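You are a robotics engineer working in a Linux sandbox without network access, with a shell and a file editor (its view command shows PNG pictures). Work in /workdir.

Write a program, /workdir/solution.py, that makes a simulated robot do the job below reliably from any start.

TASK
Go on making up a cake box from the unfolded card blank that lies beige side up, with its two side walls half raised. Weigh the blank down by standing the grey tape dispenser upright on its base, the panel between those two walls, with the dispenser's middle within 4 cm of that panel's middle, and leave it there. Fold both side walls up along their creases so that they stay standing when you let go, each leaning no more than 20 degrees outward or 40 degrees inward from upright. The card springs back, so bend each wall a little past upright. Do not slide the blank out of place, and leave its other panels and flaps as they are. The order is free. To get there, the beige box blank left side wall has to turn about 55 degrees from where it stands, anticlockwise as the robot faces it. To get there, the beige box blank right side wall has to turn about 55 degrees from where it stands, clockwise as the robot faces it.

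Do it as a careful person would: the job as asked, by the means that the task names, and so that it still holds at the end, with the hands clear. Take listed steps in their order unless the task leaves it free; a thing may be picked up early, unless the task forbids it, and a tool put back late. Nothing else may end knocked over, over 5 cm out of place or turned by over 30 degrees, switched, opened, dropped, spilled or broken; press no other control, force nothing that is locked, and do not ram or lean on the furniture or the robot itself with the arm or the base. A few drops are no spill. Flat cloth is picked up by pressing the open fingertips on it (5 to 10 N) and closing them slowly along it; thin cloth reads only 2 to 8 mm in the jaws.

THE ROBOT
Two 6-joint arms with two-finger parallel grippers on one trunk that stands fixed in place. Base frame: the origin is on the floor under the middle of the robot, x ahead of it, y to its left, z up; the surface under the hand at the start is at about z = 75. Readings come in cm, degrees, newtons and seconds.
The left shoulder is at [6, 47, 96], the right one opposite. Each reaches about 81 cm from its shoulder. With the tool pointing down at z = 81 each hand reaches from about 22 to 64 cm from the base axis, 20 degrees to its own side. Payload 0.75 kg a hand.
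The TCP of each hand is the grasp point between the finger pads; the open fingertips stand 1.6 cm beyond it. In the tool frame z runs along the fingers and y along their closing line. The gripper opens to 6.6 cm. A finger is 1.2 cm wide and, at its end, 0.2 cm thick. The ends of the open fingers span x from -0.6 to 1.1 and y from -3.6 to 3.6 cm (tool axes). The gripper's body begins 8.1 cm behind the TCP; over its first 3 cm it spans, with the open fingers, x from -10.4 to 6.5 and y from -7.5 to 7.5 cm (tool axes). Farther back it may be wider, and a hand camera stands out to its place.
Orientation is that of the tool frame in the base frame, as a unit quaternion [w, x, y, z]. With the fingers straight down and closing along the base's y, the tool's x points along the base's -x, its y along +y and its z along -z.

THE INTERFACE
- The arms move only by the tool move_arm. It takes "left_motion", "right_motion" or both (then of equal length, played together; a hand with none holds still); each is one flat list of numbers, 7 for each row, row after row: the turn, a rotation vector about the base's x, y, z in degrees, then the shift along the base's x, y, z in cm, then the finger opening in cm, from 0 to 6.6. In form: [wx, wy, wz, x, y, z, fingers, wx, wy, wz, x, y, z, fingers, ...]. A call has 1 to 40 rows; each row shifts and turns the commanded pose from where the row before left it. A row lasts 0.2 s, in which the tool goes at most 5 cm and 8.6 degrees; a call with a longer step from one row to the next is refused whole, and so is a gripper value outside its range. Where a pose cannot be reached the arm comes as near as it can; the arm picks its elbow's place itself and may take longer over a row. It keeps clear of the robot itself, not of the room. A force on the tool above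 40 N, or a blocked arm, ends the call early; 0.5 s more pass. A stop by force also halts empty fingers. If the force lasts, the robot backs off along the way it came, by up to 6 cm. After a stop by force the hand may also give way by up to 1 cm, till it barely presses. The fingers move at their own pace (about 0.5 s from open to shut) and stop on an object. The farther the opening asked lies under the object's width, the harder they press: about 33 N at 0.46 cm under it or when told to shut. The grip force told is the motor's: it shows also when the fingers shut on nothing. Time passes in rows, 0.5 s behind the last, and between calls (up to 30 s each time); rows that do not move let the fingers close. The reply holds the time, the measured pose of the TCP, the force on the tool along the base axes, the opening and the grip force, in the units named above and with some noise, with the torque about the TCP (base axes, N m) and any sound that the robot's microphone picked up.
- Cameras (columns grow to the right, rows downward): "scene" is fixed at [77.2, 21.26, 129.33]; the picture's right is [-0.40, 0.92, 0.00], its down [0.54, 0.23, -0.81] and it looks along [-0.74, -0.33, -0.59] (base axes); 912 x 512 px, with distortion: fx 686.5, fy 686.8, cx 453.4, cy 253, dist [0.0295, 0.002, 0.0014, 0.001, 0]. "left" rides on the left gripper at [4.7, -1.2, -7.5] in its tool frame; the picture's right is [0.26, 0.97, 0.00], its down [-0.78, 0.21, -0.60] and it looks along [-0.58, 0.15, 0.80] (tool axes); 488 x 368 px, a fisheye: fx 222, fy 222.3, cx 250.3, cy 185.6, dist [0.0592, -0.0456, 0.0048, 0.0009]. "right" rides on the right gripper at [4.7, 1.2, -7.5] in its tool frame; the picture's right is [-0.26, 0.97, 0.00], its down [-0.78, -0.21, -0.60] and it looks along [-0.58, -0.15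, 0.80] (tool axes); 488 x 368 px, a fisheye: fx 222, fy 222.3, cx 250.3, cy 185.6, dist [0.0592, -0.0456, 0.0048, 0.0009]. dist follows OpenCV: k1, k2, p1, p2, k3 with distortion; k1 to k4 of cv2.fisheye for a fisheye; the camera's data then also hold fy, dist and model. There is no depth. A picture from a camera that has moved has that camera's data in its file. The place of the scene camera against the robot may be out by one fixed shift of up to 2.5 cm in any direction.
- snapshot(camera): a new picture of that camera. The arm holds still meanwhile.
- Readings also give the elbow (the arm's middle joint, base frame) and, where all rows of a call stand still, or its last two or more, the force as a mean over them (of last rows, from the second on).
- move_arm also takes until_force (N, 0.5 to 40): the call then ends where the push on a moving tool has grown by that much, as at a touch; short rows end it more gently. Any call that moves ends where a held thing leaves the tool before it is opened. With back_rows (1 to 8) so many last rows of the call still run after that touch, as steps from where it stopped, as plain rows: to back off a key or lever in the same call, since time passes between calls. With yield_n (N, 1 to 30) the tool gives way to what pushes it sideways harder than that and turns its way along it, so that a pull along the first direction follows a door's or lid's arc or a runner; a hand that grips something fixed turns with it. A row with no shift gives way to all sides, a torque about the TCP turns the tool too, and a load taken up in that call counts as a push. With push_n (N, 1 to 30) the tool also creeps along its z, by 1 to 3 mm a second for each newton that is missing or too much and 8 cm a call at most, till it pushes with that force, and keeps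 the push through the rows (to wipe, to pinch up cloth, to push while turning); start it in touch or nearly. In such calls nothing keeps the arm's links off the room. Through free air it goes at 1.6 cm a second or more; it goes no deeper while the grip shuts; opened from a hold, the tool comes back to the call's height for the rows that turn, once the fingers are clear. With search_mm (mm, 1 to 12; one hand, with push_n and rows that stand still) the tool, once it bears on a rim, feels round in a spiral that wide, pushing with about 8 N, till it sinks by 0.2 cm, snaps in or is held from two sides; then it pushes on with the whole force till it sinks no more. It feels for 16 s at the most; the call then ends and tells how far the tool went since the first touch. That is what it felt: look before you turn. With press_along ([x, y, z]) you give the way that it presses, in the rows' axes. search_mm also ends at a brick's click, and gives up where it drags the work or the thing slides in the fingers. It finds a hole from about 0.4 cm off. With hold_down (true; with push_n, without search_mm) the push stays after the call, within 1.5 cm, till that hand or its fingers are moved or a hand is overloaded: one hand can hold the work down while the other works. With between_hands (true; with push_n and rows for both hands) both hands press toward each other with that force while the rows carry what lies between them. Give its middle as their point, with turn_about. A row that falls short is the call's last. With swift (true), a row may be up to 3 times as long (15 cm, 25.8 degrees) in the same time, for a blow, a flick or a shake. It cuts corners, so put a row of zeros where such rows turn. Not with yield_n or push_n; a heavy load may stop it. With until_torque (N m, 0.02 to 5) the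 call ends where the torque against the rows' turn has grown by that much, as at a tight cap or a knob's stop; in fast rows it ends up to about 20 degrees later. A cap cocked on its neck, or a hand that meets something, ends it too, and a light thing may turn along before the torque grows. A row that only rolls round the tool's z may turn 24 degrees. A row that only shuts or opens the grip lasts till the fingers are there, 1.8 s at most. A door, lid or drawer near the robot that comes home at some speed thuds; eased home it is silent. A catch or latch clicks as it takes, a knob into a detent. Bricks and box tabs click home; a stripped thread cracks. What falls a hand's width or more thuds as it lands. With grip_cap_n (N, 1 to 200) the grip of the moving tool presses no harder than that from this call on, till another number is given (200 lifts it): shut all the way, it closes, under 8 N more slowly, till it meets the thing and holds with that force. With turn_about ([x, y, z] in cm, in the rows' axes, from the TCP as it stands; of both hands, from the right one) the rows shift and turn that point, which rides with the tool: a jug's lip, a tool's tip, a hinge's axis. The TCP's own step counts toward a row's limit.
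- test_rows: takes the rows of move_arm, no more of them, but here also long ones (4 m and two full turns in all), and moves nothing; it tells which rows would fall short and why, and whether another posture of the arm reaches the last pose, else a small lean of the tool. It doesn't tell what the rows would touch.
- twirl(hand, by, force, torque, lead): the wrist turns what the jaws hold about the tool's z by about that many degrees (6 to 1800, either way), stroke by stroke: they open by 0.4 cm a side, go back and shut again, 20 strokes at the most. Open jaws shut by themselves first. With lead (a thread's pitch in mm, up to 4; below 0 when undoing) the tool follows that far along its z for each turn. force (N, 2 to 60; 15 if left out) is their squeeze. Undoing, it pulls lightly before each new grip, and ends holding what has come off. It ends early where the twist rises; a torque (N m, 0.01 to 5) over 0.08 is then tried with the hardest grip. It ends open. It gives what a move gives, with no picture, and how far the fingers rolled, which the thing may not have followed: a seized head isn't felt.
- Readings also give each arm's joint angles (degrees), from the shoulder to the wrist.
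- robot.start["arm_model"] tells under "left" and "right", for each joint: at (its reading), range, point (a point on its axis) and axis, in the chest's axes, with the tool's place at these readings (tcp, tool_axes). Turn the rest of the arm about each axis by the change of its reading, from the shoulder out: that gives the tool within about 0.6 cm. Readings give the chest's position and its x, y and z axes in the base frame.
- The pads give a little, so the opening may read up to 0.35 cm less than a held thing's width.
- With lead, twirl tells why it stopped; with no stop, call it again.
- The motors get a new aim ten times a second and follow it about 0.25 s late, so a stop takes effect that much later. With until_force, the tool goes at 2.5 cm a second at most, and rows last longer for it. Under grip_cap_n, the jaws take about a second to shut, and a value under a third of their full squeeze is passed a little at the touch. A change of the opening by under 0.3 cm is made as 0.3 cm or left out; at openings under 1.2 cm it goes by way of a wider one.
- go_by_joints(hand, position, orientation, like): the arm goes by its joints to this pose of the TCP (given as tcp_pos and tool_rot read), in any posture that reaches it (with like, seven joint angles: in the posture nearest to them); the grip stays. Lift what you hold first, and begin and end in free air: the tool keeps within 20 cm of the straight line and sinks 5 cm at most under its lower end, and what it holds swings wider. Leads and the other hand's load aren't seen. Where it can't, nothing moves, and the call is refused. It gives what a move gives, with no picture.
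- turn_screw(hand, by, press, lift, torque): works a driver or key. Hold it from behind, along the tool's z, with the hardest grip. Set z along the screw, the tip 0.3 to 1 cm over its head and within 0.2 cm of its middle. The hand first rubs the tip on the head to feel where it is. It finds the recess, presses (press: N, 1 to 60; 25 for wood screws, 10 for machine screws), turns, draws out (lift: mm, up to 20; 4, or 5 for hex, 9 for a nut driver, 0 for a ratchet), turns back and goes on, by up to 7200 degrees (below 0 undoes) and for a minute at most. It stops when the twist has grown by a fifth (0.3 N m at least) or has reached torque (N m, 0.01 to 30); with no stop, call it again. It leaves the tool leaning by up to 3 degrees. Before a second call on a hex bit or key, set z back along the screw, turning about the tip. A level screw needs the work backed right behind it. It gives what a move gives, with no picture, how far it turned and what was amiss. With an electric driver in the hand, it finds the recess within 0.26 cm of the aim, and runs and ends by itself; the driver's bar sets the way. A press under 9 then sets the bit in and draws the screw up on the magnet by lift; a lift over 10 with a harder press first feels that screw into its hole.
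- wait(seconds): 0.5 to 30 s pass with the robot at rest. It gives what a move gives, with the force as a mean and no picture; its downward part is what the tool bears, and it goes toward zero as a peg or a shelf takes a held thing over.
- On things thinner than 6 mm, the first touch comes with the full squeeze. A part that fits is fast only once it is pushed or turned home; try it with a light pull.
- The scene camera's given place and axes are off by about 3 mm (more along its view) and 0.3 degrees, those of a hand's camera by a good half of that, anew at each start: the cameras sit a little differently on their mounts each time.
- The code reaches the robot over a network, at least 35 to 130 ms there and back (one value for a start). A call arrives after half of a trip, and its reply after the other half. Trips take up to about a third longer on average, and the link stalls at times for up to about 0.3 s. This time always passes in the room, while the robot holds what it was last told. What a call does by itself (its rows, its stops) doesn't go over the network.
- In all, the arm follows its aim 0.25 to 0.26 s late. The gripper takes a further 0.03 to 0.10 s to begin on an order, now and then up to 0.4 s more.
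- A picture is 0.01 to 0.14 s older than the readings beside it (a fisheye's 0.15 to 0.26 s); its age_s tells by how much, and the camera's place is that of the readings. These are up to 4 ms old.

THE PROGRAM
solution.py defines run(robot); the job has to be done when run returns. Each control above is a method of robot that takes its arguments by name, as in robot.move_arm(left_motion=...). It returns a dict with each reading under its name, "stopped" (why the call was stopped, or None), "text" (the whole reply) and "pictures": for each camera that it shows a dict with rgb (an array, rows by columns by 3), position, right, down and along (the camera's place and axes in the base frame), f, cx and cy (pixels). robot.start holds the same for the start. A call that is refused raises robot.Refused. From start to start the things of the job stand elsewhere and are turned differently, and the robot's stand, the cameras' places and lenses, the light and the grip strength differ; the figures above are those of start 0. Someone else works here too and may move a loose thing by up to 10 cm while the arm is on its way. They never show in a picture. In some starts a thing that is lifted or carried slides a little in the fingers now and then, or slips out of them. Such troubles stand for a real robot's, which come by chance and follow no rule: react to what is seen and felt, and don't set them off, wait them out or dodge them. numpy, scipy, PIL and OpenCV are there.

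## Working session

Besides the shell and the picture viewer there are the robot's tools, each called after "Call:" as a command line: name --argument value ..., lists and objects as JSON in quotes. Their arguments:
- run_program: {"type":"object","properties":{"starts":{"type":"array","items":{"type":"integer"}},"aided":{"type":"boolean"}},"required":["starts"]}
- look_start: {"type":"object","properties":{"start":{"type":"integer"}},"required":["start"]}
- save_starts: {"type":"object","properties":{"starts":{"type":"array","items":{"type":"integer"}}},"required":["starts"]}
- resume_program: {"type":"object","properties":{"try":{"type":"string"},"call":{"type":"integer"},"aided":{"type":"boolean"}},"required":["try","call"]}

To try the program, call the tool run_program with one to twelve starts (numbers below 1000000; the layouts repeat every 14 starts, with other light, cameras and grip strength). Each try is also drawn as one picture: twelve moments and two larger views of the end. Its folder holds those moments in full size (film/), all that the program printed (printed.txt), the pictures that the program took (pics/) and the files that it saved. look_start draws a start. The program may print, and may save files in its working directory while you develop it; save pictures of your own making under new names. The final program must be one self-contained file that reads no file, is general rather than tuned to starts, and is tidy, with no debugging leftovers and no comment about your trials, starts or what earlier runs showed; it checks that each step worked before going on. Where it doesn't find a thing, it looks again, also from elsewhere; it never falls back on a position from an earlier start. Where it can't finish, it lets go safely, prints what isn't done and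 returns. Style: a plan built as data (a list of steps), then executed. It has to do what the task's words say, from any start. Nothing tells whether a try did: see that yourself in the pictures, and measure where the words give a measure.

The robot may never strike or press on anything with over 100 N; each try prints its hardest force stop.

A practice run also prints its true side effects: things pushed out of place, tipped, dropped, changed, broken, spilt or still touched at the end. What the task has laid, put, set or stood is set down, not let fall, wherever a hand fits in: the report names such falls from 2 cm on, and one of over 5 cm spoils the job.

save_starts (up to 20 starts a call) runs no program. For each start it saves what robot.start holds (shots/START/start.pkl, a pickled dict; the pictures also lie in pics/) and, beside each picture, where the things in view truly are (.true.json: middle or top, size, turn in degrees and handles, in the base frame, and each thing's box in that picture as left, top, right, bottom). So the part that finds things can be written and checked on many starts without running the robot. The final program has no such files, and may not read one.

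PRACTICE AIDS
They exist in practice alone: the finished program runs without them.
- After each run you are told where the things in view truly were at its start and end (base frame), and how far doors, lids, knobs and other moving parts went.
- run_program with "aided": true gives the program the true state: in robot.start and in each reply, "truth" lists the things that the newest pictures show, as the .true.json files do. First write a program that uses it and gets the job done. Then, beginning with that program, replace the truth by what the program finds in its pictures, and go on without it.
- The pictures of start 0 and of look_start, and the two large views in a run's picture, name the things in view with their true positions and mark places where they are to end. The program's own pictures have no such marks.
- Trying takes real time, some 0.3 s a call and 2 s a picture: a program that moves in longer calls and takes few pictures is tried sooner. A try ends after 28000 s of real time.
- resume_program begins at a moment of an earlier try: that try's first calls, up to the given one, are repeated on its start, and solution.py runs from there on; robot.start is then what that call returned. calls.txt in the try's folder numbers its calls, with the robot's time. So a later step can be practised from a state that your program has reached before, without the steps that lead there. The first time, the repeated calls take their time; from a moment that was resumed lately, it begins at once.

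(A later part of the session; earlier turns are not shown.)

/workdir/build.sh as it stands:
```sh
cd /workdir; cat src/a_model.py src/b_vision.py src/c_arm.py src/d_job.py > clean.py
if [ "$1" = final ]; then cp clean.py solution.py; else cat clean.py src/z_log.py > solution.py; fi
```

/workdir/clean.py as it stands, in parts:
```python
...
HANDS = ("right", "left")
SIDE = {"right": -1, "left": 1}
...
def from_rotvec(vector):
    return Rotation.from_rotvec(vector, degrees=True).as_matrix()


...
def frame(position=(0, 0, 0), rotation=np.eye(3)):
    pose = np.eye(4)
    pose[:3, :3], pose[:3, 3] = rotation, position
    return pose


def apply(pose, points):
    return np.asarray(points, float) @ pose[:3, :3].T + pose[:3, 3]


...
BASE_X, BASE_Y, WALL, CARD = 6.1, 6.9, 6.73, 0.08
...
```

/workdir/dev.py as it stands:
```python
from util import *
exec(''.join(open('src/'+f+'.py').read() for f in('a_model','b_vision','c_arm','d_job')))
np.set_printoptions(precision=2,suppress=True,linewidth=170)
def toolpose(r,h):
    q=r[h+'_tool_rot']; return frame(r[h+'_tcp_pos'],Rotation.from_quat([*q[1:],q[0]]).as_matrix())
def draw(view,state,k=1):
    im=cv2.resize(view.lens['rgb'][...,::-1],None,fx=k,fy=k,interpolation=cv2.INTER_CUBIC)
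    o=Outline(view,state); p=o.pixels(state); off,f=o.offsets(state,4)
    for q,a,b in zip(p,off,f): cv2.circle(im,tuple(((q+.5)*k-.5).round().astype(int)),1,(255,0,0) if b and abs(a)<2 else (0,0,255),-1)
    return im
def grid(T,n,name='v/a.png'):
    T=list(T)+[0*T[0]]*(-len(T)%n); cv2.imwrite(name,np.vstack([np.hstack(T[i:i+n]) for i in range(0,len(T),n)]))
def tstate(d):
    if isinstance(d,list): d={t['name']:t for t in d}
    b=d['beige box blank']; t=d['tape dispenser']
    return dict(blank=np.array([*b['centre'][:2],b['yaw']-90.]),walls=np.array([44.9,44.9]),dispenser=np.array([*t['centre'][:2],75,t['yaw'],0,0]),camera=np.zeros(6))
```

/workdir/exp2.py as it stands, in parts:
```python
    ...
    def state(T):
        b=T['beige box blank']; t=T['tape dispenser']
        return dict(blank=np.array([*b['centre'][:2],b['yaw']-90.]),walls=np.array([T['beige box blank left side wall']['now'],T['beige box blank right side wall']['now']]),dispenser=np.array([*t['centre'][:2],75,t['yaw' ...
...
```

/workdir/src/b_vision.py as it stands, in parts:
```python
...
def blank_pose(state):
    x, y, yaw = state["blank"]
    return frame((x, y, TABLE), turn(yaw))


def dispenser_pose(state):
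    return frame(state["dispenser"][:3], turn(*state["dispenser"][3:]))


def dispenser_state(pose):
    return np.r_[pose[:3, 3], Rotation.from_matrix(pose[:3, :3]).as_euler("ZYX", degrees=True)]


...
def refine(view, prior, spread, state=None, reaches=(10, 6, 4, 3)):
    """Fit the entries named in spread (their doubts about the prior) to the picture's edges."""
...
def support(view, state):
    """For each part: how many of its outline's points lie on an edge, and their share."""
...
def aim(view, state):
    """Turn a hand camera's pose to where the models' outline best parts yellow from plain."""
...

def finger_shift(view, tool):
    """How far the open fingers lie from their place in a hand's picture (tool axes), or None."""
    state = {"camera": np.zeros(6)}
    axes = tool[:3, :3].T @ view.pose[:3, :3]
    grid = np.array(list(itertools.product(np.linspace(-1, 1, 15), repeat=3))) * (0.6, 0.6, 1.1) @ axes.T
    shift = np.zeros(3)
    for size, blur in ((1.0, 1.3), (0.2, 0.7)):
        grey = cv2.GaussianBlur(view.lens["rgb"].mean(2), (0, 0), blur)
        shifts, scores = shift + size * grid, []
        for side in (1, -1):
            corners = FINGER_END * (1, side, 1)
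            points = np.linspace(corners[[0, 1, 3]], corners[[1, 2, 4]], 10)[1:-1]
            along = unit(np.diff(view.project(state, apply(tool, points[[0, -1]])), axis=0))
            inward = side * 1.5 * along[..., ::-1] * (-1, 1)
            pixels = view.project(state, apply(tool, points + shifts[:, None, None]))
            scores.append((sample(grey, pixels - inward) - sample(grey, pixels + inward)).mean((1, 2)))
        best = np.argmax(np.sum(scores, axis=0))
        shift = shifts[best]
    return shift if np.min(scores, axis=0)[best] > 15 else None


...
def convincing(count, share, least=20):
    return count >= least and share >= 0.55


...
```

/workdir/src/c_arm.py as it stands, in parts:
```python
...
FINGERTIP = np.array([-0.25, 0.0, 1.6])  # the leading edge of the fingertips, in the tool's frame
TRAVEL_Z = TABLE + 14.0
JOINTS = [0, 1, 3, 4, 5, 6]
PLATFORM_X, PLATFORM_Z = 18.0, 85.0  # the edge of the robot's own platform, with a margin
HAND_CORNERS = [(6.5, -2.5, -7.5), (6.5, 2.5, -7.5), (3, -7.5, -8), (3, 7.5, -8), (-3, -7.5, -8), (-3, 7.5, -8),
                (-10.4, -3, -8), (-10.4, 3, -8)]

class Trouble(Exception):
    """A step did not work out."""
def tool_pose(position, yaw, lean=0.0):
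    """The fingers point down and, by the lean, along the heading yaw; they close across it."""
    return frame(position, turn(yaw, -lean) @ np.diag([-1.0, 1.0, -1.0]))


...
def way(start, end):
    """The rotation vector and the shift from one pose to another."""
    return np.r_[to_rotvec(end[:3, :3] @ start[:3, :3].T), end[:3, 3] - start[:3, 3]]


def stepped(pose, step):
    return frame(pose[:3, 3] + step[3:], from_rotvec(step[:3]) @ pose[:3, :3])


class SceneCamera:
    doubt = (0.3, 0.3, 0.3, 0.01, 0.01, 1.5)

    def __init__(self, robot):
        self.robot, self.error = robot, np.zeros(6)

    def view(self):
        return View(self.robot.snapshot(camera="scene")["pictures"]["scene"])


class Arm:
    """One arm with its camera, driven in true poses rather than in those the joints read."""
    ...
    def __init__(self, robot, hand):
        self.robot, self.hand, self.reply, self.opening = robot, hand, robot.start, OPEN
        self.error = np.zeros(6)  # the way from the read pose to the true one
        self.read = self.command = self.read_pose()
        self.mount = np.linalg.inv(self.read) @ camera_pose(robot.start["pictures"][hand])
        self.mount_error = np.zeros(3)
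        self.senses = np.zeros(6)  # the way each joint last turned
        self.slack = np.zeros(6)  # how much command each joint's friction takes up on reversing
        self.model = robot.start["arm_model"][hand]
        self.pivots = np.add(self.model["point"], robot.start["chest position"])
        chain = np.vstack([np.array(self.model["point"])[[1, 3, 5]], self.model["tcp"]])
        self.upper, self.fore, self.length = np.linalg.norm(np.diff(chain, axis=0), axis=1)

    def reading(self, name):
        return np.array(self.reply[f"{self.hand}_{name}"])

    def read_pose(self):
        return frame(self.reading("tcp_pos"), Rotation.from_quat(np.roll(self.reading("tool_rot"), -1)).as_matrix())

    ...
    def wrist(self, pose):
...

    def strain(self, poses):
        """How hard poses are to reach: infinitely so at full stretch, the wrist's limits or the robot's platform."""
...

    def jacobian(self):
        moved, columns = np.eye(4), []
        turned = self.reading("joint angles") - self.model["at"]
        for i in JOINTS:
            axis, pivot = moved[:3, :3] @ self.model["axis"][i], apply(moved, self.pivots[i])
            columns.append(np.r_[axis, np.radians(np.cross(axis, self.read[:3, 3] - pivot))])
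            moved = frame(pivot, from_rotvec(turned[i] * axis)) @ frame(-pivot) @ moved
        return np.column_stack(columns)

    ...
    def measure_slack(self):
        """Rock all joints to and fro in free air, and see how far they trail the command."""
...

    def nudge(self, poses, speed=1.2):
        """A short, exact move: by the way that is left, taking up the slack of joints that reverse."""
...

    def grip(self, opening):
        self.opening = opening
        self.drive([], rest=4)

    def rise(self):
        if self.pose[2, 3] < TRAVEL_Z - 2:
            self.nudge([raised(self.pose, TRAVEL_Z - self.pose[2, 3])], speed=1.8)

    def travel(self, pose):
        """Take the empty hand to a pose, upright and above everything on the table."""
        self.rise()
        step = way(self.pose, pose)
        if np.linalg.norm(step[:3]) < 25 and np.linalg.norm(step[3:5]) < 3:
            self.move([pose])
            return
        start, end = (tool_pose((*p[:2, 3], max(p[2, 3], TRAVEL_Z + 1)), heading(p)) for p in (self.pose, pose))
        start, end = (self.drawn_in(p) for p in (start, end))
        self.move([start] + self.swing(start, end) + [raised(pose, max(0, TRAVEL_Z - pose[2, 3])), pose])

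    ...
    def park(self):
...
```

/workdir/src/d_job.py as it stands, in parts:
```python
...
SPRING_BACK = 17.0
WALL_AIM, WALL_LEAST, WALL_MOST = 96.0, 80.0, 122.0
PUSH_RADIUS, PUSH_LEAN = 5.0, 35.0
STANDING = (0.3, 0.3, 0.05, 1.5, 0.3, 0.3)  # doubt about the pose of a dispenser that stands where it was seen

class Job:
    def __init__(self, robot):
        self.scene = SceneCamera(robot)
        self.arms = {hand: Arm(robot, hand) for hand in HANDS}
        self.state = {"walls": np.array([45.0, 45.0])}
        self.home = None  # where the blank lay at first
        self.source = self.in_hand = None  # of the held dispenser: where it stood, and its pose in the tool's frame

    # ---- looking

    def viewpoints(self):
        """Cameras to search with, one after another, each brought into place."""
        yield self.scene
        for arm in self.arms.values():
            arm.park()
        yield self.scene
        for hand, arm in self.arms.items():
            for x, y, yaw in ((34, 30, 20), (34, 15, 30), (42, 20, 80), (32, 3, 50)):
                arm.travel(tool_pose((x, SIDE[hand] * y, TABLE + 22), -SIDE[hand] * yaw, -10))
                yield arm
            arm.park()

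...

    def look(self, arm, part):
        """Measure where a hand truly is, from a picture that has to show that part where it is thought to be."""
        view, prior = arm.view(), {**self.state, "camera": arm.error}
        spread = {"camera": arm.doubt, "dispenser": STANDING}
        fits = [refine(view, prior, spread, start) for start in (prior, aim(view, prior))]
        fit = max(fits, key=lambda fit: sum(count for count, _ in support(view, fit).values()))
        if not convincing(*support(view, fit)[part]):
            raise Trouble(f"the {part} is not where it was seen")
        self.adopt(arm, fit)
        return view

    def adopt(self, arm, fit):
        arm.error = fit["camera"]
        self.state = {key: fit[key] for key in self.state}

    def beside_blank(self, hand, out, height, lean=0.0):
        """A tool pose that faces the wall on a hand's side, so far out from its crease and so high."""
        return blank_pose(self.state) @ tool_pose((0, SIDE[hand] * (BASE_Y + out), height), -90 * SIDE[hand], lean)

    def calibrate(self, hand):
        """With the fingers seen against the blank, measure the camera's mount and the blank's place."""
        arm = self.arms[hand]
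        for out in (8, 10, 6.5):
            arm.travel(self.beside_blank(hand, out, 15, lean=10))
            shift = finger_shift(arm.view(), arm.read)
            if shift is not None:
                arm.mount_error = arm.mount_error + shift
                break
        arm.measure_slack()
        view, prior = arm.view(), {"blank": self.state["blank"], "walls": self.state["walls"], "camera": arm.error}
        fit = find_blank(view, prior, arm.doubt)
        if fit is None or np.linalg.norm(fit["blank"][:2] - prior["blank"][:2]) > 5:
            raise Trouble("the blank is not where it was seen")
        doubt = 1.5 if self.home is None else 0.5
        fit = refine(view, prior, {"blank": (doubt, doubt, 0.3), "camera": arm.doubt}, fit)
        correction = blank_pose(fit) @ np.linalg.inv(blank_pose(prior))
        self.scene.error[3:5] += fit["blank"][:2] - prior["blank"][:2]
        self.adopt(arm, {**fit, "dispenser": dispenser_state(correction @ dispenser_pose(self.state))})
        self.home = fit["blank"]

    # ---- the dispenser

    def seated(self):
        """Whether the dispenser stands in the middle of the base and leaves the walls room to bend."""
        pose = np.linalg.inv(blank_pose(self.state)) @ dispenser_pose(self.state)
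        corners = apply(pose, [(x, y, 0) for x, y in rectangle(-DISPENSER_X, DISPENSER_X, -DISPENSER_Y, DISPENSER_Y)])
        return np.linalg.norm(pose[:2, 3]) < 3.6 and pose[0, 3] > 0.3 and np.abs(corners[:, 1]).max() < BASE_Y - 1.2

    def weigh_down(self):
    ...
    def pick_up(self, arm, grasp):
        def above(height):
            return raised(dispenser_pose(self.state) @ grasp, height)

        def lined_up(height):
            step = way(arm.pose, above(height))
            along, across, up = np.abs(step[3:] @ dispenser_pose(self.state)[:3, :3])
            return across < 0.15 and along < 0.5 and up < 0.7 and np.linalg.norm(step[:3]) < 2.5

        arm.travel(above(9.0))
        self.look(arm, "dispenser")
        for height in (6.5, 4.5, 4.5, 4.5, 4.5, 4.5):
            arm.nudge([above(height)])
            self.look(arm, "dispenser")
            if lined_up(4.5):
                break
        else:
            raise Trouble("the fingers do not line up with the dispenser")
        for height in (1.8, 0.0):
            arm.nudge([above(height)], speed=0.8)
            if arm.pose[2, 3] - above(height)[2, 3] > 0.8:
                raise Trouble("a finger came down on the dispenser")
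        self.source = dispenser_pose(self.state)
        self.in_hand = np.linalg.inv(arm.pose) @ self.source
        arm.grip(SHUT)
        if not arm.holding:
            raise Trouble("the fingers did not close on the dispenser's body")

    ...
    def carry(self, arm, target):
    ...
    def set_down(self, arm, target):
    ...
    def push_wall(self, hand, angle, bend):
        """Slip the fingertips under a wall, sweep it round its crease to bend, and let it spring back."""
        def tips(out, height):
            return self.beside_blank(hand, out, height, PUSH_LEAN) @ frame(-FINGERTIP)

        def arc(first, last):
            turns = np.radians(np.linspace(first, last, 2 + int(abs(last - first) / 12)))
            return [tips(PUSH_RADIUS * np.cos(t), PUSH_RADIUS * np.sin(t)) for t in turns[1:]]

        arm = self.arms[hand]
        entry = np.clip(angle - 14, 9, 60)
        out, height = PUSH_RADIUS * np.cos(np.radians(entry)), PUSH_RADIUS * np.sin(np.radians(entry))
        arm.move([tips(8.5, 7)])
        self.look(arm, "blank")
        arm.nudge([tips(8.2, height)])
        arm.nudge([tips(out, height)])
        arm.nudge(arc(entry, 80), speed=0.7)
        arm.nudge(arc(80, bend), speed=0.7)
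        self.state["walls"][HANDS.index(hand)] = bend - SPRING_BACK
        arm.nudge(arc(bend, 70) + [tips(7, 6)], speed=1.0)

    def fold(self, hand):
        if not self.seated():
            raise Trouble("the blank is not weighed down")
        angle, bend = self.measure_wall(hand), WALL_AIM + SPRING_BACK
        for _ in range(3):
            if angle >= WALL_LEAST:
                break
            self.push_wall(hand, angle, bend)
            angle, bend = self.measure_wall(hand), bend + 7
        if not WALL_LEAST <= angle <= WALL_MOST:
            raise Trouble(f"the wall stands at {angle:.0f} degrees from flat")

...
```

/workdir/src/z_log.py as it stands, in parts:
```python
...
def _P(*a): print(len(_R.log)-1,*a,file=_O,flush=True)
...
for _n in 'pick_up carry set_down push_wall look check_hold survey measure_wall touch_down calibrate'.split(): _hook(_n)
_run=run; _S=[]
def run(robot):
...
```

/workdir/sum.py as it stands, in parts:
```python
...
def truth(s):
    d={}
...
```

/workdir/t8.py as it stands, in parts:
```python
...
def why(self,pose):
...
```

```bash
cd /workdir && python3 - <<'E'
p='src/c_arm.py'; s=open(p).read()
s=s.replace('''        self.senses = np.zeros(6)  # the way each joint last turned
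        self.slack = np.zeros(6)  # how much command each joint's friction takes up on reversing
''','''        self.play = np.zeros(6)  # where each joint stands in its slack, from -1 to 1
''')
s=s.replace('''JOINTS = [0, 1, 3, 4, 5, 6]
''','''JOINTS = [0, 1, 3, 4, 5, 6]
SLACK = np.array([0.15, 0.0, 0.4, 0.15, 0.25, 0.0])  # how far friction lets a moving joint trail its command
SLACK_PER_CM = np.array([0.0, 0.022, 0.0, 0.0, 0.0, 0.0])  # and how that grows with the reach
''')
s=s.replace('''class SceneCamera:''','''def divided(poses, turn_step, shift_step):
    """The way through the poses as steps of at most that size."""
    steps = []
    for start, end in zip(poses, poses[1:]):
        step = way(start, end)
        n = int(max(np.linalg.norm(step[:3]) / turn_step, np.linalg.norm(step[3:]) / shift_step)) + 1
        steps += [step / n] * n
    return steps


class SceneCamera:''')
a=s.index('    def jacobian(self):'); b=s.index('    def grip(')
s=s[:a]+'''    def linkage(self, angles):
        """At these joint angles: the tool's motion for a degree of each joint, and for its slack."""
        moved, axes, pivots = np.eye(4), [], []
        for i, angle in zip(JOINTS, angles):
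            axes.append(moved[:3, :3] @ self.model["axis"][i])
            pivots.append(apply(moved, self.pivots[i]))
            moved = frame(pivots[-1], from_rotvec((angle - self.model["at"][i]) * axes[-1])) @ frame(-pivots[-1]) @ moved
        jacobian = np.hstack([axes, np.radians(np.cross(axes, apply(moved, self.pivots[-1]) - pivots))]).T
        return jacobian, jacobian * (SLACK + SLACK_PER_CM * np.linalg.norm(pivots[4] - pivots[1]))

    def drive(self, commands, speed=3.5, rest=1):
        """Run through commanded poses at speed cm a row."""
        steps = divided([self.command] + commands, 7.5, speed) + [np.zeros(6)] * rest
        for first in range(0, len(steps), 40):
            rows = [float(value) for step in steps[first:first + 40] for value in (*step, self.opening)]
            self.reply = self.robot.move_arm(**{self.hand + "_motion": rows})
            self.read = self.read_pose()
            if self.reply["stopped"]:
                self.command = self.read
                raise Trouble(f"the {self.hand} arm was stopped: {self.reply['stopped']}")
            for step in steps[first:first + 40]:
                self.command = stepped(self.command, step)

    def move(self, poses, speed=1.2):
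        """Go through true poses. The command leads by the arm's present sag and by each joint's slack."""
        angles, pose, commands = self.reading("joint angles")[JOINTS], self.read, []
        jacobian, slack = self.linkage(angles)
        sag = way(self.read, self.command) - slack @ self.play
        for step in divided([pose] + [stepped(goal, -self.error) for goal in poses], 14, 6):
            turns = np.linalg.lstsq(jacobian, step, rcond=0.01)[0]
            play = np.clip(self.play + turns / 0.12, -1, 1)
            if np.linalg.norm(slack[3:] @ (play - self.play)) > 0.5:
                commands.append(stepped(pose, sag + slack @ play))
            self.play, angles, pose = play, angles + turns, stepped(pose, step)
            jacobian, slack = self.linkage(angles)
            commands.append(stepped(pose, sag + slack @ play))
        self.drive(commands, speed)

'''+s[b:]
s=s.replace('''        self.pivots = np.add(self.model["point"], robot.start["chest position"])
        chain = np.vstack([np.array(self.model["point"])[[1, 3, 5]], self.model["tcp"]])
        self.upper, self.fore, self.length = np.linalg.norm(np.diff(chain, axis=0), axis=1)
''','''        self.pivots = np.vstack([self.model["point"], self.model["tcp"]]) + robot.start["chest position"]
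        self.upper, self.fore, self.length = np.linalg.norm(np.diff(self.pivots[1::2], axis=0), axis=1)
''')
s=s.replace("self.nudge(","self.move(").replace("self.move([pose])","self.move([pose], speed=2.5)").replace("pose[2, 3])), pose])","pose[2, 3])), pose], speed=3.5)")
open(p,'w').write(s)

p='src/d_job.py'; s=open(p).read()
s=s.replace("        arm.measure_slack()\n","").replace("arm.move([tips(8.5, 7)])","arm.move([tips(8.5, 7)], speed=2.5)").replace("arm.nudge(","arm.move(")
a=s.index('    def look(self'); b=s.index('    # ---- the dispenser')
s=s[:a]+'''    def look(self, arm, part):
        """Measure where a hand truly is, from a picture that has to show that part where it is thought to be."""
        view = arm.view()
        fit = locate(view, {**self.state, "camera": arm.error}, {"camera": arm.doubt, "dispenser": STANDING})
        if not convincing(*support(view, fit)[part]):
            raise Trouble(f"the {part} is not where it was seen")
        self.adopt(arm, fit)
        return view

    def adopt(self, arm, fit):
        arm.error = fit["camera"]
        self.state = {key: fit[key] for key in self.state}

    def take(self, hand):
        """The arm of that hand, with the other one out of its way."""
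        for other in set(HANDS) - {hand}:
            self.arms[other].park()
        return self.arms[hand]

    def stance(self, hand):
        """The easiest way for a hand to work on the wall on its side."""
        stances = [Stance(blank_pose(self.state), SIDE[hand], skew, dip) for skew in (0, 15, 30) for dip in (0, 10, 20)]
        return min(stances, key=lambda stance: 1.5 * (stance.skew + stance.dip) + self.arms[hand].strain(
            np.array([stance.overlook(), *stance.sweep(20, WALL_AIM + SPRING_BACK + 5)])).max())

    def calibrate(self, hand):
        """With the fingers seen against the blank, measure the camera's mount and the blank's place."""
        arm = self.take(hand)
        for out in (8, 10, 6.5):
            arm.travel(self.stance(hand).overlook(out))
            shift = finger_shift(arm.view(), arm.read)
            if shift is not None:
                arm.mount_error = arm.mount_error + shift
                break
        view, prior = arm.view(), {"blank": self.state["blank"], "walls": self.state["walls"], "camera": arm.error}
        doubt = 1.5 if self.home is None else 0.5
        fit = locate(view, prior, {"blank": (doubt, doubt, 0.3), "camera": arm.doubt})
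        if not convincing(*support(view, fit)["blank"]):
            raise Trouble("the blank is not where it was seen")
        correction = blank_pose(fit) @ np.linalg.inv(blank_pose(prior))
        self.scene.error[3:5] += fit["blank"][:2] - prior["blank"][:2]
        self.adopt(arm, {**fit, "dispenser": dispenser_state(correction @ dispenser_pose(self.state))})
        self.home = fit["blank"]

'''+s[b:]
s=s.replace('''            for arm in self.arms.values():
                if arm is not transfer.arm:
                    arm.park()
            self.pick_up(transfer.arm, transfer.grasp)
            self.carry(transfer.arm, transfer.target)
            self.set_down(transfer.arm, transfer.target)
            self.look(transfer.arm, "dispenser")
''','''            arm = self.take(transfer.arm.hand)
            self.pick_up(arm, transfer.grasp)
            self.carry(arm, transfer.target)
            self.set_down(arm, transfer.target)
            self.look(arm, "dispenser")
''')
s=s.replace('''        arm = self.arms[hand]
        arm.travel(self.beside_blank(hand, 9, 14, lean=20))
''','''        arm = self.take(hand)
        arm.travel(self.stance(hand).overlook())
''')
a=s.index('        def tips(out, height):'); b=s.index('    def fold(')
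s=s[:a]+'''        arm, stance = self.arms[hand], self.stance(hand)
        entry = np.clip(angle - 14, 9, 60)
        arm.move([stance.tips(8.5, 7)], speed=2.5)
        self.look(arm, "blank")
        arm.move([stance.tips(8.2, PUSH_RADIUS * np.sin(np.radians(entry)))])
        arm.move(stance.sweep(entry, 80), speed=0.7)
        arm.move(stance.sweep(80, bend)[1:], speed=0.7)
        self.state["walls"][HANDS.index(hand)] = bend - SPRING_BACK
        arm.move(stance.sweep(bend, 70)[1:] + [stance.tips(7, 6)])

'''+s[b:]
s=s.replace('''class Job:
''','''class Stance(namedtuple("Stance", "blank side skew dip")):
    """A hand facing a side wall from outside: turned by skew toward the lid, and leaning by dip more to reach far."""

    def facing(self, out, height, lean):
        return self.blank @ tool_pose((0, self.side * (BASE_Y + out), height), self.side * (self.skew - 90), lean)

    def overlook(self, out=8.0):
        return self.facing(out, 14.5, 12 + self.dip)

    def tips(self, out, height):
        """The pose with the foremost fingertip so far out from the crease and so high."""
        lean = PUSH_LEAN + self.dip * np.clip((PUSH_RADIUS - 1 - out) / 6, 0, 1)
        return self.facing(out + 3.5 * np.sin(np.radians(self.skew)), height, lean) @ frame(-FINGERTIP)

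    def sweep(self, first, last):
        """Poses that take the fingertips round the crease, between two angles from flat."""
        angles = np.radians(np.linspace(first, last, 2 + int(abs(last - first) / 12)))
        return [self.tips(PUSH_RADIUS * np.cos(angle), PUSH_RADIUS * np.sin(angle)) for angle in angles]


class Job:
''')
open(p,'w').write(s)
p='src/b_vision.py'; s=open(p).read()
s=s.replace('''def finger_shift(''','''def locate(view, prior, spread):
    """Like refine, for a hand camera whose pose may be several degrees out."""
    fits = [refine(view, prior, spread, start) for start in (prior, aim(view, prior))]
    return max(fits, key=lambda fit: sum(count for count, _ in support(view, fit).values()))


def finger_shift(''')
open(p,'w').write(s)
p='src/z_log.py'; s=open(p).read()
s=s.replace("_run=run;","""_mv=Arm.move
def _move(s,poses,speed=1.2):
    _mv(s,poses,speed); _P('      miss',way(poses[-1],s.pose),'span %.1f'%np.linalg.norm(s.wrist(s.read)))
Arm.move=_move
_run=run;""")
open(p,'w').write(s)
E
cat > t10.py <<'E'
from dev import *
from t8 import why
import types
for s in range(14):
    j=Job(types.SimpleNamespace(start=start(s))); j.state=tstate(truth(s))
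    for h in HANDS:
        st=j.stance(h); P=[st.overlook(),st.tips(8.5,7),st.tips(8.2,2.6),*st.sweep(30,113)[::7]]
        print(s,h,st.skew,st.dip,[why(j.arms[h],p) for p in P])
E
python3 t10.py; sh build.sh
```

```text
0 right 0 0 [(47.9, 8, 58, 40, 1), (39.4, 54, 30, 89, 1), (39.5, 64, 26, 100, 1), (42.4, 58, 26, 90, 1), (47.3, 43, 29, 69, 1)]
0 left 0 0 [(35.7, 13, 51, 63, 1), (29.4, 60, 38, 120, 1), (29.3, 71, 35, 133, 1), (30.8, 73, 32, 129, 1), (34.2, 67, 30, 112, 1)]
1 right 0 20 [(52.0, 27, 48, 53, 1), (49.2, 39, 37, 68, 1), (49.3, 44, 33, 74, 1), (52.3, 37, 35, 65, 1), (53.3, 76, 31, 97, 1)]
1 left 0 0 [(36.0, 14, 54, 81, 1), (32.3, 50, 49, 126, 1), (32.1, 56, 44, 134, 1), (32.5, 60, 41, 131, 1), (34.1, 60, 39, 120, 1)]
2 right 0 0 [(51.4, 9, 64, 45, 1), (43.6, 48, 36, 86, 1), (43.6, 55, 32, 94, 1), (46.3, 50, 32, 85, 1), (50.9, 39, 36, 68, 1)]
2 left 0 0 [(40.0, 13, 54, 67, 1), (34.5, 54, 43, 116, 1), (34.4, 62, 39, 125, 1), (35.7, 63, 36, 120, 1), (38.6, 58, 35, 106, 1)]
3 right 0 10 [(50.3, 18, 54, 50, 1), (44.9, 46, 35, 80, 1), (45.0, 52, 31, 88, 1), (47.8, 47, 32, 79, 1), (50.4, 60, 31, 86, 1)]
3 left 0 0 [(38.1, 13, 54, 71, 1), (33.0, 54, 44, 120, 1), (32.9, 61, 40, 129, 1), (33.9, 63, 37, 125, 1), (36.5, 60, 36, 111, 1)]
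4 right 0 10 [(51.9, 20, 60, 62, 1), (47.5, 44, 45, 88, 1), (47.6, 48, 41, 94, 1), (49.7, 45, 41, 87, 1), (51.7, 57, 41, 92, 1)]
4 left 0 0 [(48.5, 12, 63, 66, 1), (43.3, 47, 48, 103, 1), (43.2, 52, 44, 109, 1), (44.6, 51, 42, 104, 1), (47.5, 46, 43, 91, 1)]
5 right 0 0 [(51.9, 10, 66, 55, 1), (45.4, 46, 44, 93, 1), (45.4, 51, 40, 99, 1), (47.4, 49, 39, 92, 1), (51.2, 41, 42, 77, 1)]
5 left 0 0 [(48.3, 11, 62, 63, 1), (42.6, 48, 46, 102, 1), (42.6, 53, 42, 108, 1), (44.2, 52, 40, 103, 1), (47.4, 46, 41, 89, 1)]
6 right 15 20 [(53.1, 20, 45, 38, 1), (49.5, 33, 31, 54, 1), (49.6, 38, 27, 59, 1), (52.4, 31, 30, 49, 1), (52.6, 81, 20, 95, 1)]
6 left 0 0 [(41.6, 14, 58, 80, 1), (38.1, 47, 52, 119, 1), (38.0, 51, 47, 125, 1), (38.5, 54, 45, 122, 1), (40.0, 53, 43, 111, 1)]
7 right 0 0 [(48.5, 10, 61, 52, 1), (41.4, 51, 38, 95, 1), (41.4, 58, 34, 103, 1), (43.7, 55, 34, 96, 1), (47.8, 45, 36, 79, 1)]
7 left 0 0 [(44.0, 12, 57, 61, 1), (37.8, 53, 41, 107, 1), (37.8, 60, 37, 116, 1), (39.5, 60, 35, 110, 1), (43.0, 53, 35, 94, 1)]
8 right 0 10 [(51.7, 21, 60, 64, 1), (47.5, 44, 46, 90, 1), (47.5, 48, 42, 95, 1), (49.5, 46, 42, 88, 1), (51.5, 58, 42, 93, 1)]
8 left 0 0 [(49.4, 12, 64, 65, 1), (44.1, 47, 48, 101, 1), (44.0, 51, 44, 107, 1), (45.5, 50, 43, 102, 1), (48.5, 45, 44, 89, 1)]
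9 right 0 20 [(53.2, 28, 51, 57, 1), (50.5, 39, 41, 71, 1), (50.6, 43, 37, 75, 1), (53.4, 37, 39, 67, 1), (54.3, 72, 35, 95, 1)]
9 left 0 0 [(39.7, 14, 57, 80, 1), (35.9, 48, 50, 121, 1), (35.8, 54, 45, 128, 1), (36.3, 56, 43, 125, 1), (38.0, 55, 41, 113, 1)]
10 right 0 0 [(47.1, 11, 59, 54, 1), (40.3, 52, 39, 99, 1), (40.3, 59, 35, 107, 1), (42.4, 57, 34, 100, 1), (46.3, 47, 35, 84, 1)]
10 left 0 0 [(45.4, 11, 58, 58, 1), (38.9, 53, 40, 103, 1), (38.9, 60, 36, 112, 1), (40.8, 58, 35, 106, 1), (44.5, 50, 35, 90, 1)]
11 right 0 20 [(49.9, 31, 48, 62, 1), (47.2, 43, 38, 78, 1), (47.3, 48, 34, 84, 1), (50.0, 43, 35, 76, 1), (50.9, 81, 34, 107, 1)]
11 left 0 0 [(39.9, 13, 56, 74, 1), (35.3, 51, 47, 118, 1), (35.2, 57, 42, 126, 1), (36.1, 59, 40, 122, 1), (38.4, 57, 38, 110, 1)]
12 right 0 0 [(51.2, 10, 64, 49, 1), (43.9, 48, 39, 90, 1), (43.9, 54, 35, 97, 1), (46.3, 50, 35, 89, 1), (50.6, 41, 38, 73, 1)]
12 left 0 0 [(43.5, 12, 57, 65, 1), (37.8, 52, 43, 110, 1), (37.7, 58, 39, 118, 1), (39.2, 59, 37, 113, 1), (42.3, 53, 37, 98, 1)]
13 right 0 10 [(51.3, 19, 57, 56, 1), (46.4, 45, 40, 84, 1), (46.4, 50, 36, 90, 1), (48.9, 46, 37, 83, 1), (51.3, 58, 36, 89, 1)]
13 left 0 0 [(43.3, 13, 58, 69, 1), (38.2, 50, 46, 112, 1), (38.1, 56, 42, 119, 1), (39.3, 57, 40, 115, 1), (42.0, 53, 39, 102, 1)]
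```

Call:
run_program --starts '[4,6,7]' --aided true

```text
start 4: the program crashed; ended at 13 s after 5 calls; force stops 0; side effects: none; picture: runs/008_start4/film.png
truly, at the start (base frame, cm): tape dispenser middle [43.6, -19.1, 78.6], turned -55.0 degrees; beige box blank middle [46.8, 5.1, 75.0], turned 90.0 degrees; beige box blank left side wall middle [46.8, -4.2, 77.4], turned to 44.9 degrees (shut 90.0, open 0.0); beige box blank right side wall middle [46.8, 14.4, 77.4], turned to 44.9 degrees (shut 90.0, open 0.0); beige box blank right front hook flap middle [37.0, 15.5, 76.4], turned to 10.5 degrees (shut 90.0, open 0.0); beige box blank front wall middle [37.4, 5.1, 75.7], turned to 11.5 degrees (shut 90.0, open 0.0); beige box blank right back hook flap middle [56.8, 15.5, 75.6], turned to 8.6 degrees (shut 90.0, open 0.0); beige box blank left front hook flap middle [36.9, -5.3, 76.2], turned to 6.5 degrees (shut 90.0, open 0.0); beige box blank back wall middle [56.2, 5.1, 75.0], turned to -0.0 degrees (shut 90.0, open 0.0); beige box blank right dust flap middle [65.6, 9.7, 75.7], turned to 163.6 degrees (shut 90.0, open 0.0); top green box blank tuck flap middle [59.8, 36.3, 75.8], turned to -0.1 degrees (shut 90.0, open 0.0); green box blank tuck flap middle [59.5, 36.9, 75.4], turned to 0.0 degrees (shut 90.0, open 0.0); beige box blank left back hook flap middle [56.8, -5.3, 75.4], turned to 5.6 degrees (shut 90.0, open 0.0); top green box blank left dust flap middle [67.0, 27.5, 75.8], turned to 0.0 degrees (shut 90.0, open 0.0); beige box blank lid middle [65.6, 5.1, 75.0], turned to 0.0 degrees (shut 90.0, open 0.0); beige box blank left dust flap middle [65.6, 0.4, 75.7], turned to 163.6 degrees (shut 90.0, open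 0.0)
truly, at the end (base frame, cm): tape dispenser middle [43.6, -19.1, 78.6], turned -55.0 degrees; beige box blank middle [46.8, 5.1, 75.0], turned 90.0 degrees; beige box blank left side wall middle [46.8, -4.2, 77.4], turned to 44.9 degrees (shut 90.0, open 0.0); beige box blank right side wall middle [46.8, 14.4, 77.4], turned to 44.9 degrees (shut 90.0, open 0.0); beige box blank right front hook flap middle [37.0, 15.5, 76.4], turned to 10.5 degrees (shut 90.0, open 0.0); beige box blank right back hook flap middle [56.8, 15.5, 75.6], turned to 8.6 degrees (shut 90.0, open 0.0); beige box blank front wall middle [37.4, 5.1, 75.7], turned to 11.5 degrees (shut 90.0, open 0.0); beige box blank back wall middle [56.2, 5.1, 75.0], turned to -0.0 degrees (shut 90.0, open 0.0); top green box blank tuck flap middle [59.8, 36.3, 75.8], turned to -0.1 degrees (shut 90.0, open 0.0); green box blank tuck flap middle [59.8, 36.3, 75.7], turned to -0.1 degrees (shut 90.0, open 0.0); green box blank tuck flap middle [59.5, 36.9, 75.4], turned to 0.0 degrees (shut 90.0, open 0.0); green box blank tuck flap middle [59.6, 37.1, 75.3], turned to 0.0 degrees (shut 90.0, open 0.0); top green box blank left dust flap middle [67.0, 27.5, 75.8], turned to 0.0 degrees (shut 90.0, open 0.0); green box blank left dust flap middle [67.0, 27.5, 75.7], turned to 0.0 degrees (shut 90.0, open 0.0); beige box blank right dust flap middle [65.6, 9.7, 75.7], turned to 163.6 degrees (shut 90.0, open 0.0); beige box blank lid middle [65.6, 5.1, 75.0], turned to 0.0 degrees (shut 90.0, open 0.0)
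truly, parts that move: beige box blank left side wall turns from 90 (shut) to 0 (open) degrees: 44.9 at the start, 44.9 to 44.9 on the way, 44.9 at the end; beige box blank right side wall turns from 90 (shut) to 0 (open) degrees: 44.9 at the start, 44.9 to 44.9 on the way, 44.9 at the end; beige box blank right front hook flap turns from 90 (shut) to 0 (open) degrees: 10.5 at the start, 10.5 to 10.5 on the way, 10.5 at the end; beige box blank front wall turns from 90 (shut) to 0 (open) degrees: 11.5 at the start, 11.5 to 11.5 on the way, 11.5 at the end; beige box blank right back hook flap turns from 90 (shut) to 0 (open) degrees: 8.6 at the start, 8.6 to 8.6 on the way, 8.6 at the end; beige box blank left front hook flap turns from 90 (shut) to 0 (open) degrees: 6.5 at the start, 6.5 to 6.5 on the way, 6.5 at the end; beige box blank back wall turns from 90 (shut) to 0 (open) degrees: -0 at the start, -0 to -0 on the way, -0 at the end; beige box blank right dust flap turns from 90 (shut) to 0 (open) degrees: 163.6 at the start, 163.6 to 163.6 on the way, 163.6 at the end
Traceback (most recent call last):
  File "solution.py", line 1082, in run
    try: _run(_R)
         ~~~~^^^^
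  File "solution.py", line 1034, in run
    if not carry_out(job, step, troubles):
           ~~~~~~~~~^^^^^^^^^^^^^^^^^^^^^
  File "solution.py", line 1024, in carry_out
    step.action(job, *step.arguments)
    ~~~~~~~~~~~^^^^^^^^^^^^^^^^^^^^^^
  File "solution.py", line 1069, in g
    if n=='calibrate': _P('cal',a,s.arms[a[0]].mount_error,s.arms[a[0]].error,s.state['blank'],'slack',s.arms[a[0]].slack)
                                                                                                       ^^^^^^^^^^^^^^^^^^
AttributeError: 'Arm' object has no attribute 'slack'

start 6: the program crashed; ended at 11 s after 5 calls; force stops 0; side effects: none; picture: runs/008_start6/film.png
truly, at the start (base frame, cm): tape dispenser middle [42.4, -19.6, 78.6], turned -76.0 degrees; beige box blank middle [43.9, 16.6, 75.0], turned 90.0 degrees; beige box blank left side wall middle [43.9, 7.3, 77.4], turned to 44.9 degrees (shut 90.0, open 0.0); beige box blank right side wall middle [43.9, 25.9, 77.4], turned to 44.9 degrees (shut 90.0, open 0.0); beige box blank right front hook flap middle [34.1, 27.0, 76.4], turned to 10.5 degrees (shut 90.0, open 0.0); beige box blank left front hook flap middle [34.0, 6.2, 76.2], turned to 6.5 degrees (shut 90.0, open 0.0); beige box blank front wall middle [34.5, 16.6, 75.7], turned to 11.5 degrees (shut 90.0, open 0.0); beige box blank left back hook flap middle [53.9, 6.2, 75.4], turned to 5.6 degrees (shut 90.0, open 0.0); beige box blank right back hook flap middle [53.9, 27.0, 75.6], turned to 8.6 degrees (shut 90.0, open 0.0); order card middle [55.0, -30.0, 75.0], turned -88.0 degrees; beige box blank back wall middle [53.3, 16.6, 75.0], turned to -0.0 degrees (shut 90.0, open 0.0); beige box blank left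 dust flap middle [62.7, 11.9, 75.7], turned to 163.6 degrees (shut 90.0, open 0.0); top green box blank tuck flap middle [59.8, 41.3, 75.8], turned to -0.1 degrees (shut 90.0, open 0.0); beige box blank right dust flap middle [62.7, 21.3, 75.7], turned to 163.6 degrees (shut 90.0, open 0.0); green box blank tuck flap middle [59.5, 42.0, 75.4], turned to 0.0 degrees (shut 90.0, open 0.0); green box blank tuck flap middle [60.1, 42.6, 75.6], turned to -0.0 degrees (shut 90.0, open 0.0)
truly, at the end (base frame, cm): tape dispenser middle [42.4, -19.6, 78.6], turned -76.0 degrees; beige box blank middle [43.9, 16.6, 75.0], turned 90.0 degrees; beige box blank left side wall middle [43.9, 7.3, 77.4], turned to 44.9 degrees (shut 90.0, open 0.0); beige box blank right side wall middle [43.9, 25.9, 77.4], turned to 44.9 degrees (shut 90.0, open 0.0); beige box blank right front hook flap middle [34.1, 27.0, 76.4], turned to 10.5 degrees (shut 90.0, open 0.0); beige box blank right back hook flap middle [53.9, 27.0, 75.6], turned to 8.6 degrees (shut 90.0, open 0.0); beige box blank front wall middle [34.5, 16.6, 75.7], turned to 11.5 degrees (shut 90.0, open 0.0); beige box blank back wall middle [53.3, 16.6, 75.0], turned to -0.0 degrees (shut 90.0, open 0.0); top green box blank tuck flap middle [59.8, 41.3, 75.8], turned to -0.1 degrees (shut 90.0, open 0.0); green box blank tuck flap middle [59.8, 41.3, 75.7], turned to -0.1 degrees (shut 90.0, open 0.0); green box blank tuck flap middle [59.5, 42.0, 75.4], turned to 0.0 degrees (shut 90.0, open 0.0); green box blank tuck flap middle [59.6, 42.1, 75.3], turned to 0.0 degrees (shut 90.0, open 0.0); green box blank tuck flap middle [60.1, 42.6, 75.6], turned to -0.0 degrees (shut 90.0, open 0.0); beige box blank right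 dust flap middle [62.7, 21.3, 75.7], turned to 163.6 degrees (shut 90.0, open 0.0); green box blank tuck flap middle [60.2, 44.6, 75.2], turned to 0.0 degrees (shut 90.0, open 0.0); top green box blank left dust flap middle [67.0, 32.5, 75.8], turned to 0.0 degrees (shut 90.0, open 0.0)
truly, parts that move: beige box blank left side wall turns from 90 (shut) to 0 (open) degrees: 44.9 at the start, 44.9 to 44.9 on the way, 44.9 at the end; beige box blank right side wall turns from 90 (shut) to 0 (open) degrees: 44.9 at the start, 44.9 to 44.9 on the way, 44.9 at the end; beige box blank right front hook flap turns from 90 (shut) to 0 (open) degrees: 10.5 at the start, 10.5 to 10.5 on the way, 10.5 at the end; beige box blank left front hook flap turns from 90 (shut) to 0 (open) degrees: 6.5 at the start, 6.5 to 6.5 on the way, 6.5 at the end; beige box blank front wall turns from 90 (shut) to 0 (open) degrees: 11.5 at the start, 11.5 to 11.5 on the way, 11.5 at the end; beige box blank left back hook flap turns from 90 (shut) to 0 (open) degrees: 5.6 at the start, 5.6 to 5.6 on the way, 5.6 at the end; beige box blank right back hook flap turns from 90 (shut) to 0 (open) degrees: 8.6 at the start, 8.6 to 8.6 on the way, 8.6 at the end; beige box blank back wall turns from 90 (shut) to 0 (open) degrees: -0 at the start, -0 to -0 on the way, -0 at the end
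Traceback (most recent call last):
  File "solution.py", line 1082, in run
    try: _run(_R)
         ~~~~^^^^
  File "solution.py", line 1034, in run
    if not carry_out(job, step, troubles):
           ~~~~~~~~~^^^^^^^^^^^^^^^^^^^^^
  File "solution.py", line 1024, in carry_out
    step.action(job, *step.arguments)
    ~~~~~~~~~~~^^^^^^^^^^^^^^^^^^^^^^
  File "solution.py", line 1069, in g
    if n=='calibrate': _P('cal',a,s.arms[a[0]].mount_error,s.arms[a[0]].error,s.state['blank'],'slack',s.arms[a[0]].slack)
                                                                                                       ^^^^^^^^^^^^^^^^^^
AttributeError: 'Arm' object has no attribute 'slack'

start 7: the program crashed; ended at 11 s after 5 calls; force stops 0; side effects: none; picture: runs/008_start7/film.png
truly, at the start (base frame, cm): tape dispenser middle [37.4, -28.2, 78.6], turned -96.0 degrees; beige box blank middle [40.4, 3.7, 75.0], turned 90.0 degrees; beige box blank left side wall middle [40.4, -5.6, 77.4], turned to 44.9 degrees (shut 90.0, open 0.0); beige box blank right side wall middle [40.4, 13.0, 77.4], turned to 44.9 degrees (shut 90.0, open 0.0); order card middle [50.0, -35.0, 75.0], turned -88.0 degrees; beige box blank right front hook flap middle [30.6, 14.1, 76.4], turned to 10.5 degrees (shut 90.0, open 0.0); beige box blank left back hook flap middle [50.4, -6.7, 75.4], turned to 5.6 degrees (shut 90.0, open 0.0); beige box blank left front hook flap middle [30.5, -6.7, 76.2], turned to 6.5 degrees (shut 90.0, open 0.0); beige box blank front wall middle [31.0, 3.7, 75.7], turned to 11.5 degrees (shut 90.0, open 0.0); rubber stamp middle [65.0, -32.0, 78.9], turned -90.0 degrees; beige box blank right back hook flap middle [50.4,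 14.1, 75.6], turned to 8.6 degrees (shut 90.0, open 0.0); beige box blank left dust flap middle [59.2, -1.0, 75.7], turned to 163.6 degrees (shut 90.0, open 0.0); beige box blank back wall middle [49.8, 3.7, 75.0], turned to -0.0 degrees (shut 90.0, open 0.0); round sticker middle [64.6, -39.7, 75.1], turned -90.0 degrees; ink pad middle [49.9, -50.5, 75.7], turned -90.0 degrees; desk fan speed dial middle [71.5, -9.0, 79.7], turned to 0.0 degrees (shut 0.0, open 120.0)
truly, at the end (base frame, cm): tape dispenser middle [37.4, -28.2, 78.6], turned -96.0 degrees; beige box blank middle [40.4, 3.7, 75.0], turned 90.0 degrees; beige box blank left side wall middle [40.4, -5.6, 77.4], turned to 44.9 degrees (shut 90.0, open 0.0); beige box blank right side wall middle [40.4, 13.0, 77.4], turned to 44.9 degrees (shut 90.0, open 0.0); beige box blank right back hook flap middle [50.4, 14.1, 75.6], turned to 8.6 degrees (shut 90.0, open 0.0); beige box blank right front hook flap middle [30.6, 14.1, 76.4], turned to 10.5 degrees (shut 90.0, open 0.0); beige box blank back wall middle [49.8, 3.7, 75.0], turned to -0.0 degrees (shut 90.0, open 0.0); beige box blank front wall middle [31.0, 3.7, 75.7], turned to 11.5 degrees (shut 90.0, open 0.0); beige box blank right dust flap middle [59.2, 8.3, 75.7], turned to 163.6 degrees (shut 90.0, open 0.0); top green box blank tuck flap middle [54.8, 36.3, 75.8], turned to -0.1 degrees (shut 90.0, open 0.0); green box blank tuck flap middle [54.8, 36.3, 75.7], turned to -0.1 degrees (shut 90.0, open 0.0); green box blank tuck flap middle [54.5, 36.9, 75.4], turned to 0.0 degrees (shut 90.0, open 0.0); top green box blank left dust flap middle [62.0, 27.5, 75.8], turned to 0.0 degrees (shut 90.0, open 0.0); green box blank left dust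 flap middle [62.0, 27.5, 75.7], turned to 0.0 degrees (shut 90.0, open 0.0); green box blank tuck flap middle [54.6, 37.1, 75.3], turned to 0.0 degrees (shut 90.0, open 0.0); ink pad middle [49.9, -50.5, 75.7], turned -90.0 degrees
truly, parts that move: beige box blank left side wall turns from 90 (shut) to 0 (open) degrees: 44.9 at the start, 44.9 to 44.9 on the way, 44.9 at the end; beige box blank right side wall turns from 90 (shut) to 0 (open) degrees: 44.9 at the start, 44.9 to 44.9 on the way, 44.9 at the end; beige box blank right front hook flap turns from 90 (shut) to 0 (open) degrees: 10.5 at the start, 10.5 to 10.5 on the way, 10.5 at the end; beige box blank left back hook flap turns from 90 (shut) to 0 (open) degrees: 5.6 at the start, 5.6 to 5.6 on the way, 5.6 at the end; beige box blank left front hook flap turns from 90 (shut) to 0 (open) degrees: 6.5 at the start, 6.5 to 6.5 on the way, 6.5 at the end; beige box blank front wall turns from 90 (shut) to 0 (open) degrees: 11.5 at the start, 11.5 to 11.5 on the way, 11.5 at the end; beige box blank right back hook flap turns from 90 (shut) to 0 (open) degrees: 8.6 at the start, 8.6 to 8.6 on the way, 8.6 at the end; beige box blank left dust flap turns from 90 (shut) to 0 (open) degrees: 163.6 at the start, 163.6 to 163.6 on the way, 163.6 at the end
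Traceback (most recent call last):
  File "solution.py", line 1082, in run
    try: _run(_R)
         ~~~~^^^^
  File "solution.py", line 1034, in run
    if not carry_out(job, step, troubles):
           ~~~~~~~~~^^^^^^^^^^^^^^^^^^^^^
  File "solution.py", line 1024, in carry_out
    step.action(job, *step.arguments)
    ~~~~~~~~~~~^^^^^^^^^^^^^^^^^^^^^^
  File "solution.py", line 1069, in g
    if n=='calibrate': _P('cal',a,s.arms[a[0]].mount_error,s.arms[a[0]].error,s.state['blank'],'slack',s.arms[a[0]].slack)
                                                                                                       ^^^^^^^^^^^^^^^^^^
AttributeError: 'Arm' object has no attribute 'slack'
```

```bash
cd /workdir && sed -i "s/,'slack',s.arms\[a\[0\]\].slack//" src/z_log.py && sh build.sh && cat runs/008_start4/out.txt
```

```text
1    true [43.6, -19.1, 78.6] -55.0 0
1 survey {'walls': array([45., 45.]), 'blank': array([46.1 ,  5.55,  0.34]), 'dispenser': array([ 43.05, -18.68,  75.03, -54.59,  -0.02,  -0.01])}
2    mv r 7.0 [35.83, -44.06, 97.35] F11 3.6 w 6.6  
2       miss [ 0.86  0.35 -0.2  -0.17 -0.06  0.35] span 36.9
3    mv l 12.4 [45.9, 20.64, 89.07] F22 -2.5 w 6.6  
3       miss [ 0.06  1.92  0.11 -0.12  0.19 -0.43] span 47.9
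4    true [43.6, -19.1, 78.6] -55.0 0
5    true [43.6, -19.1, 78.6] -55.0 0
```

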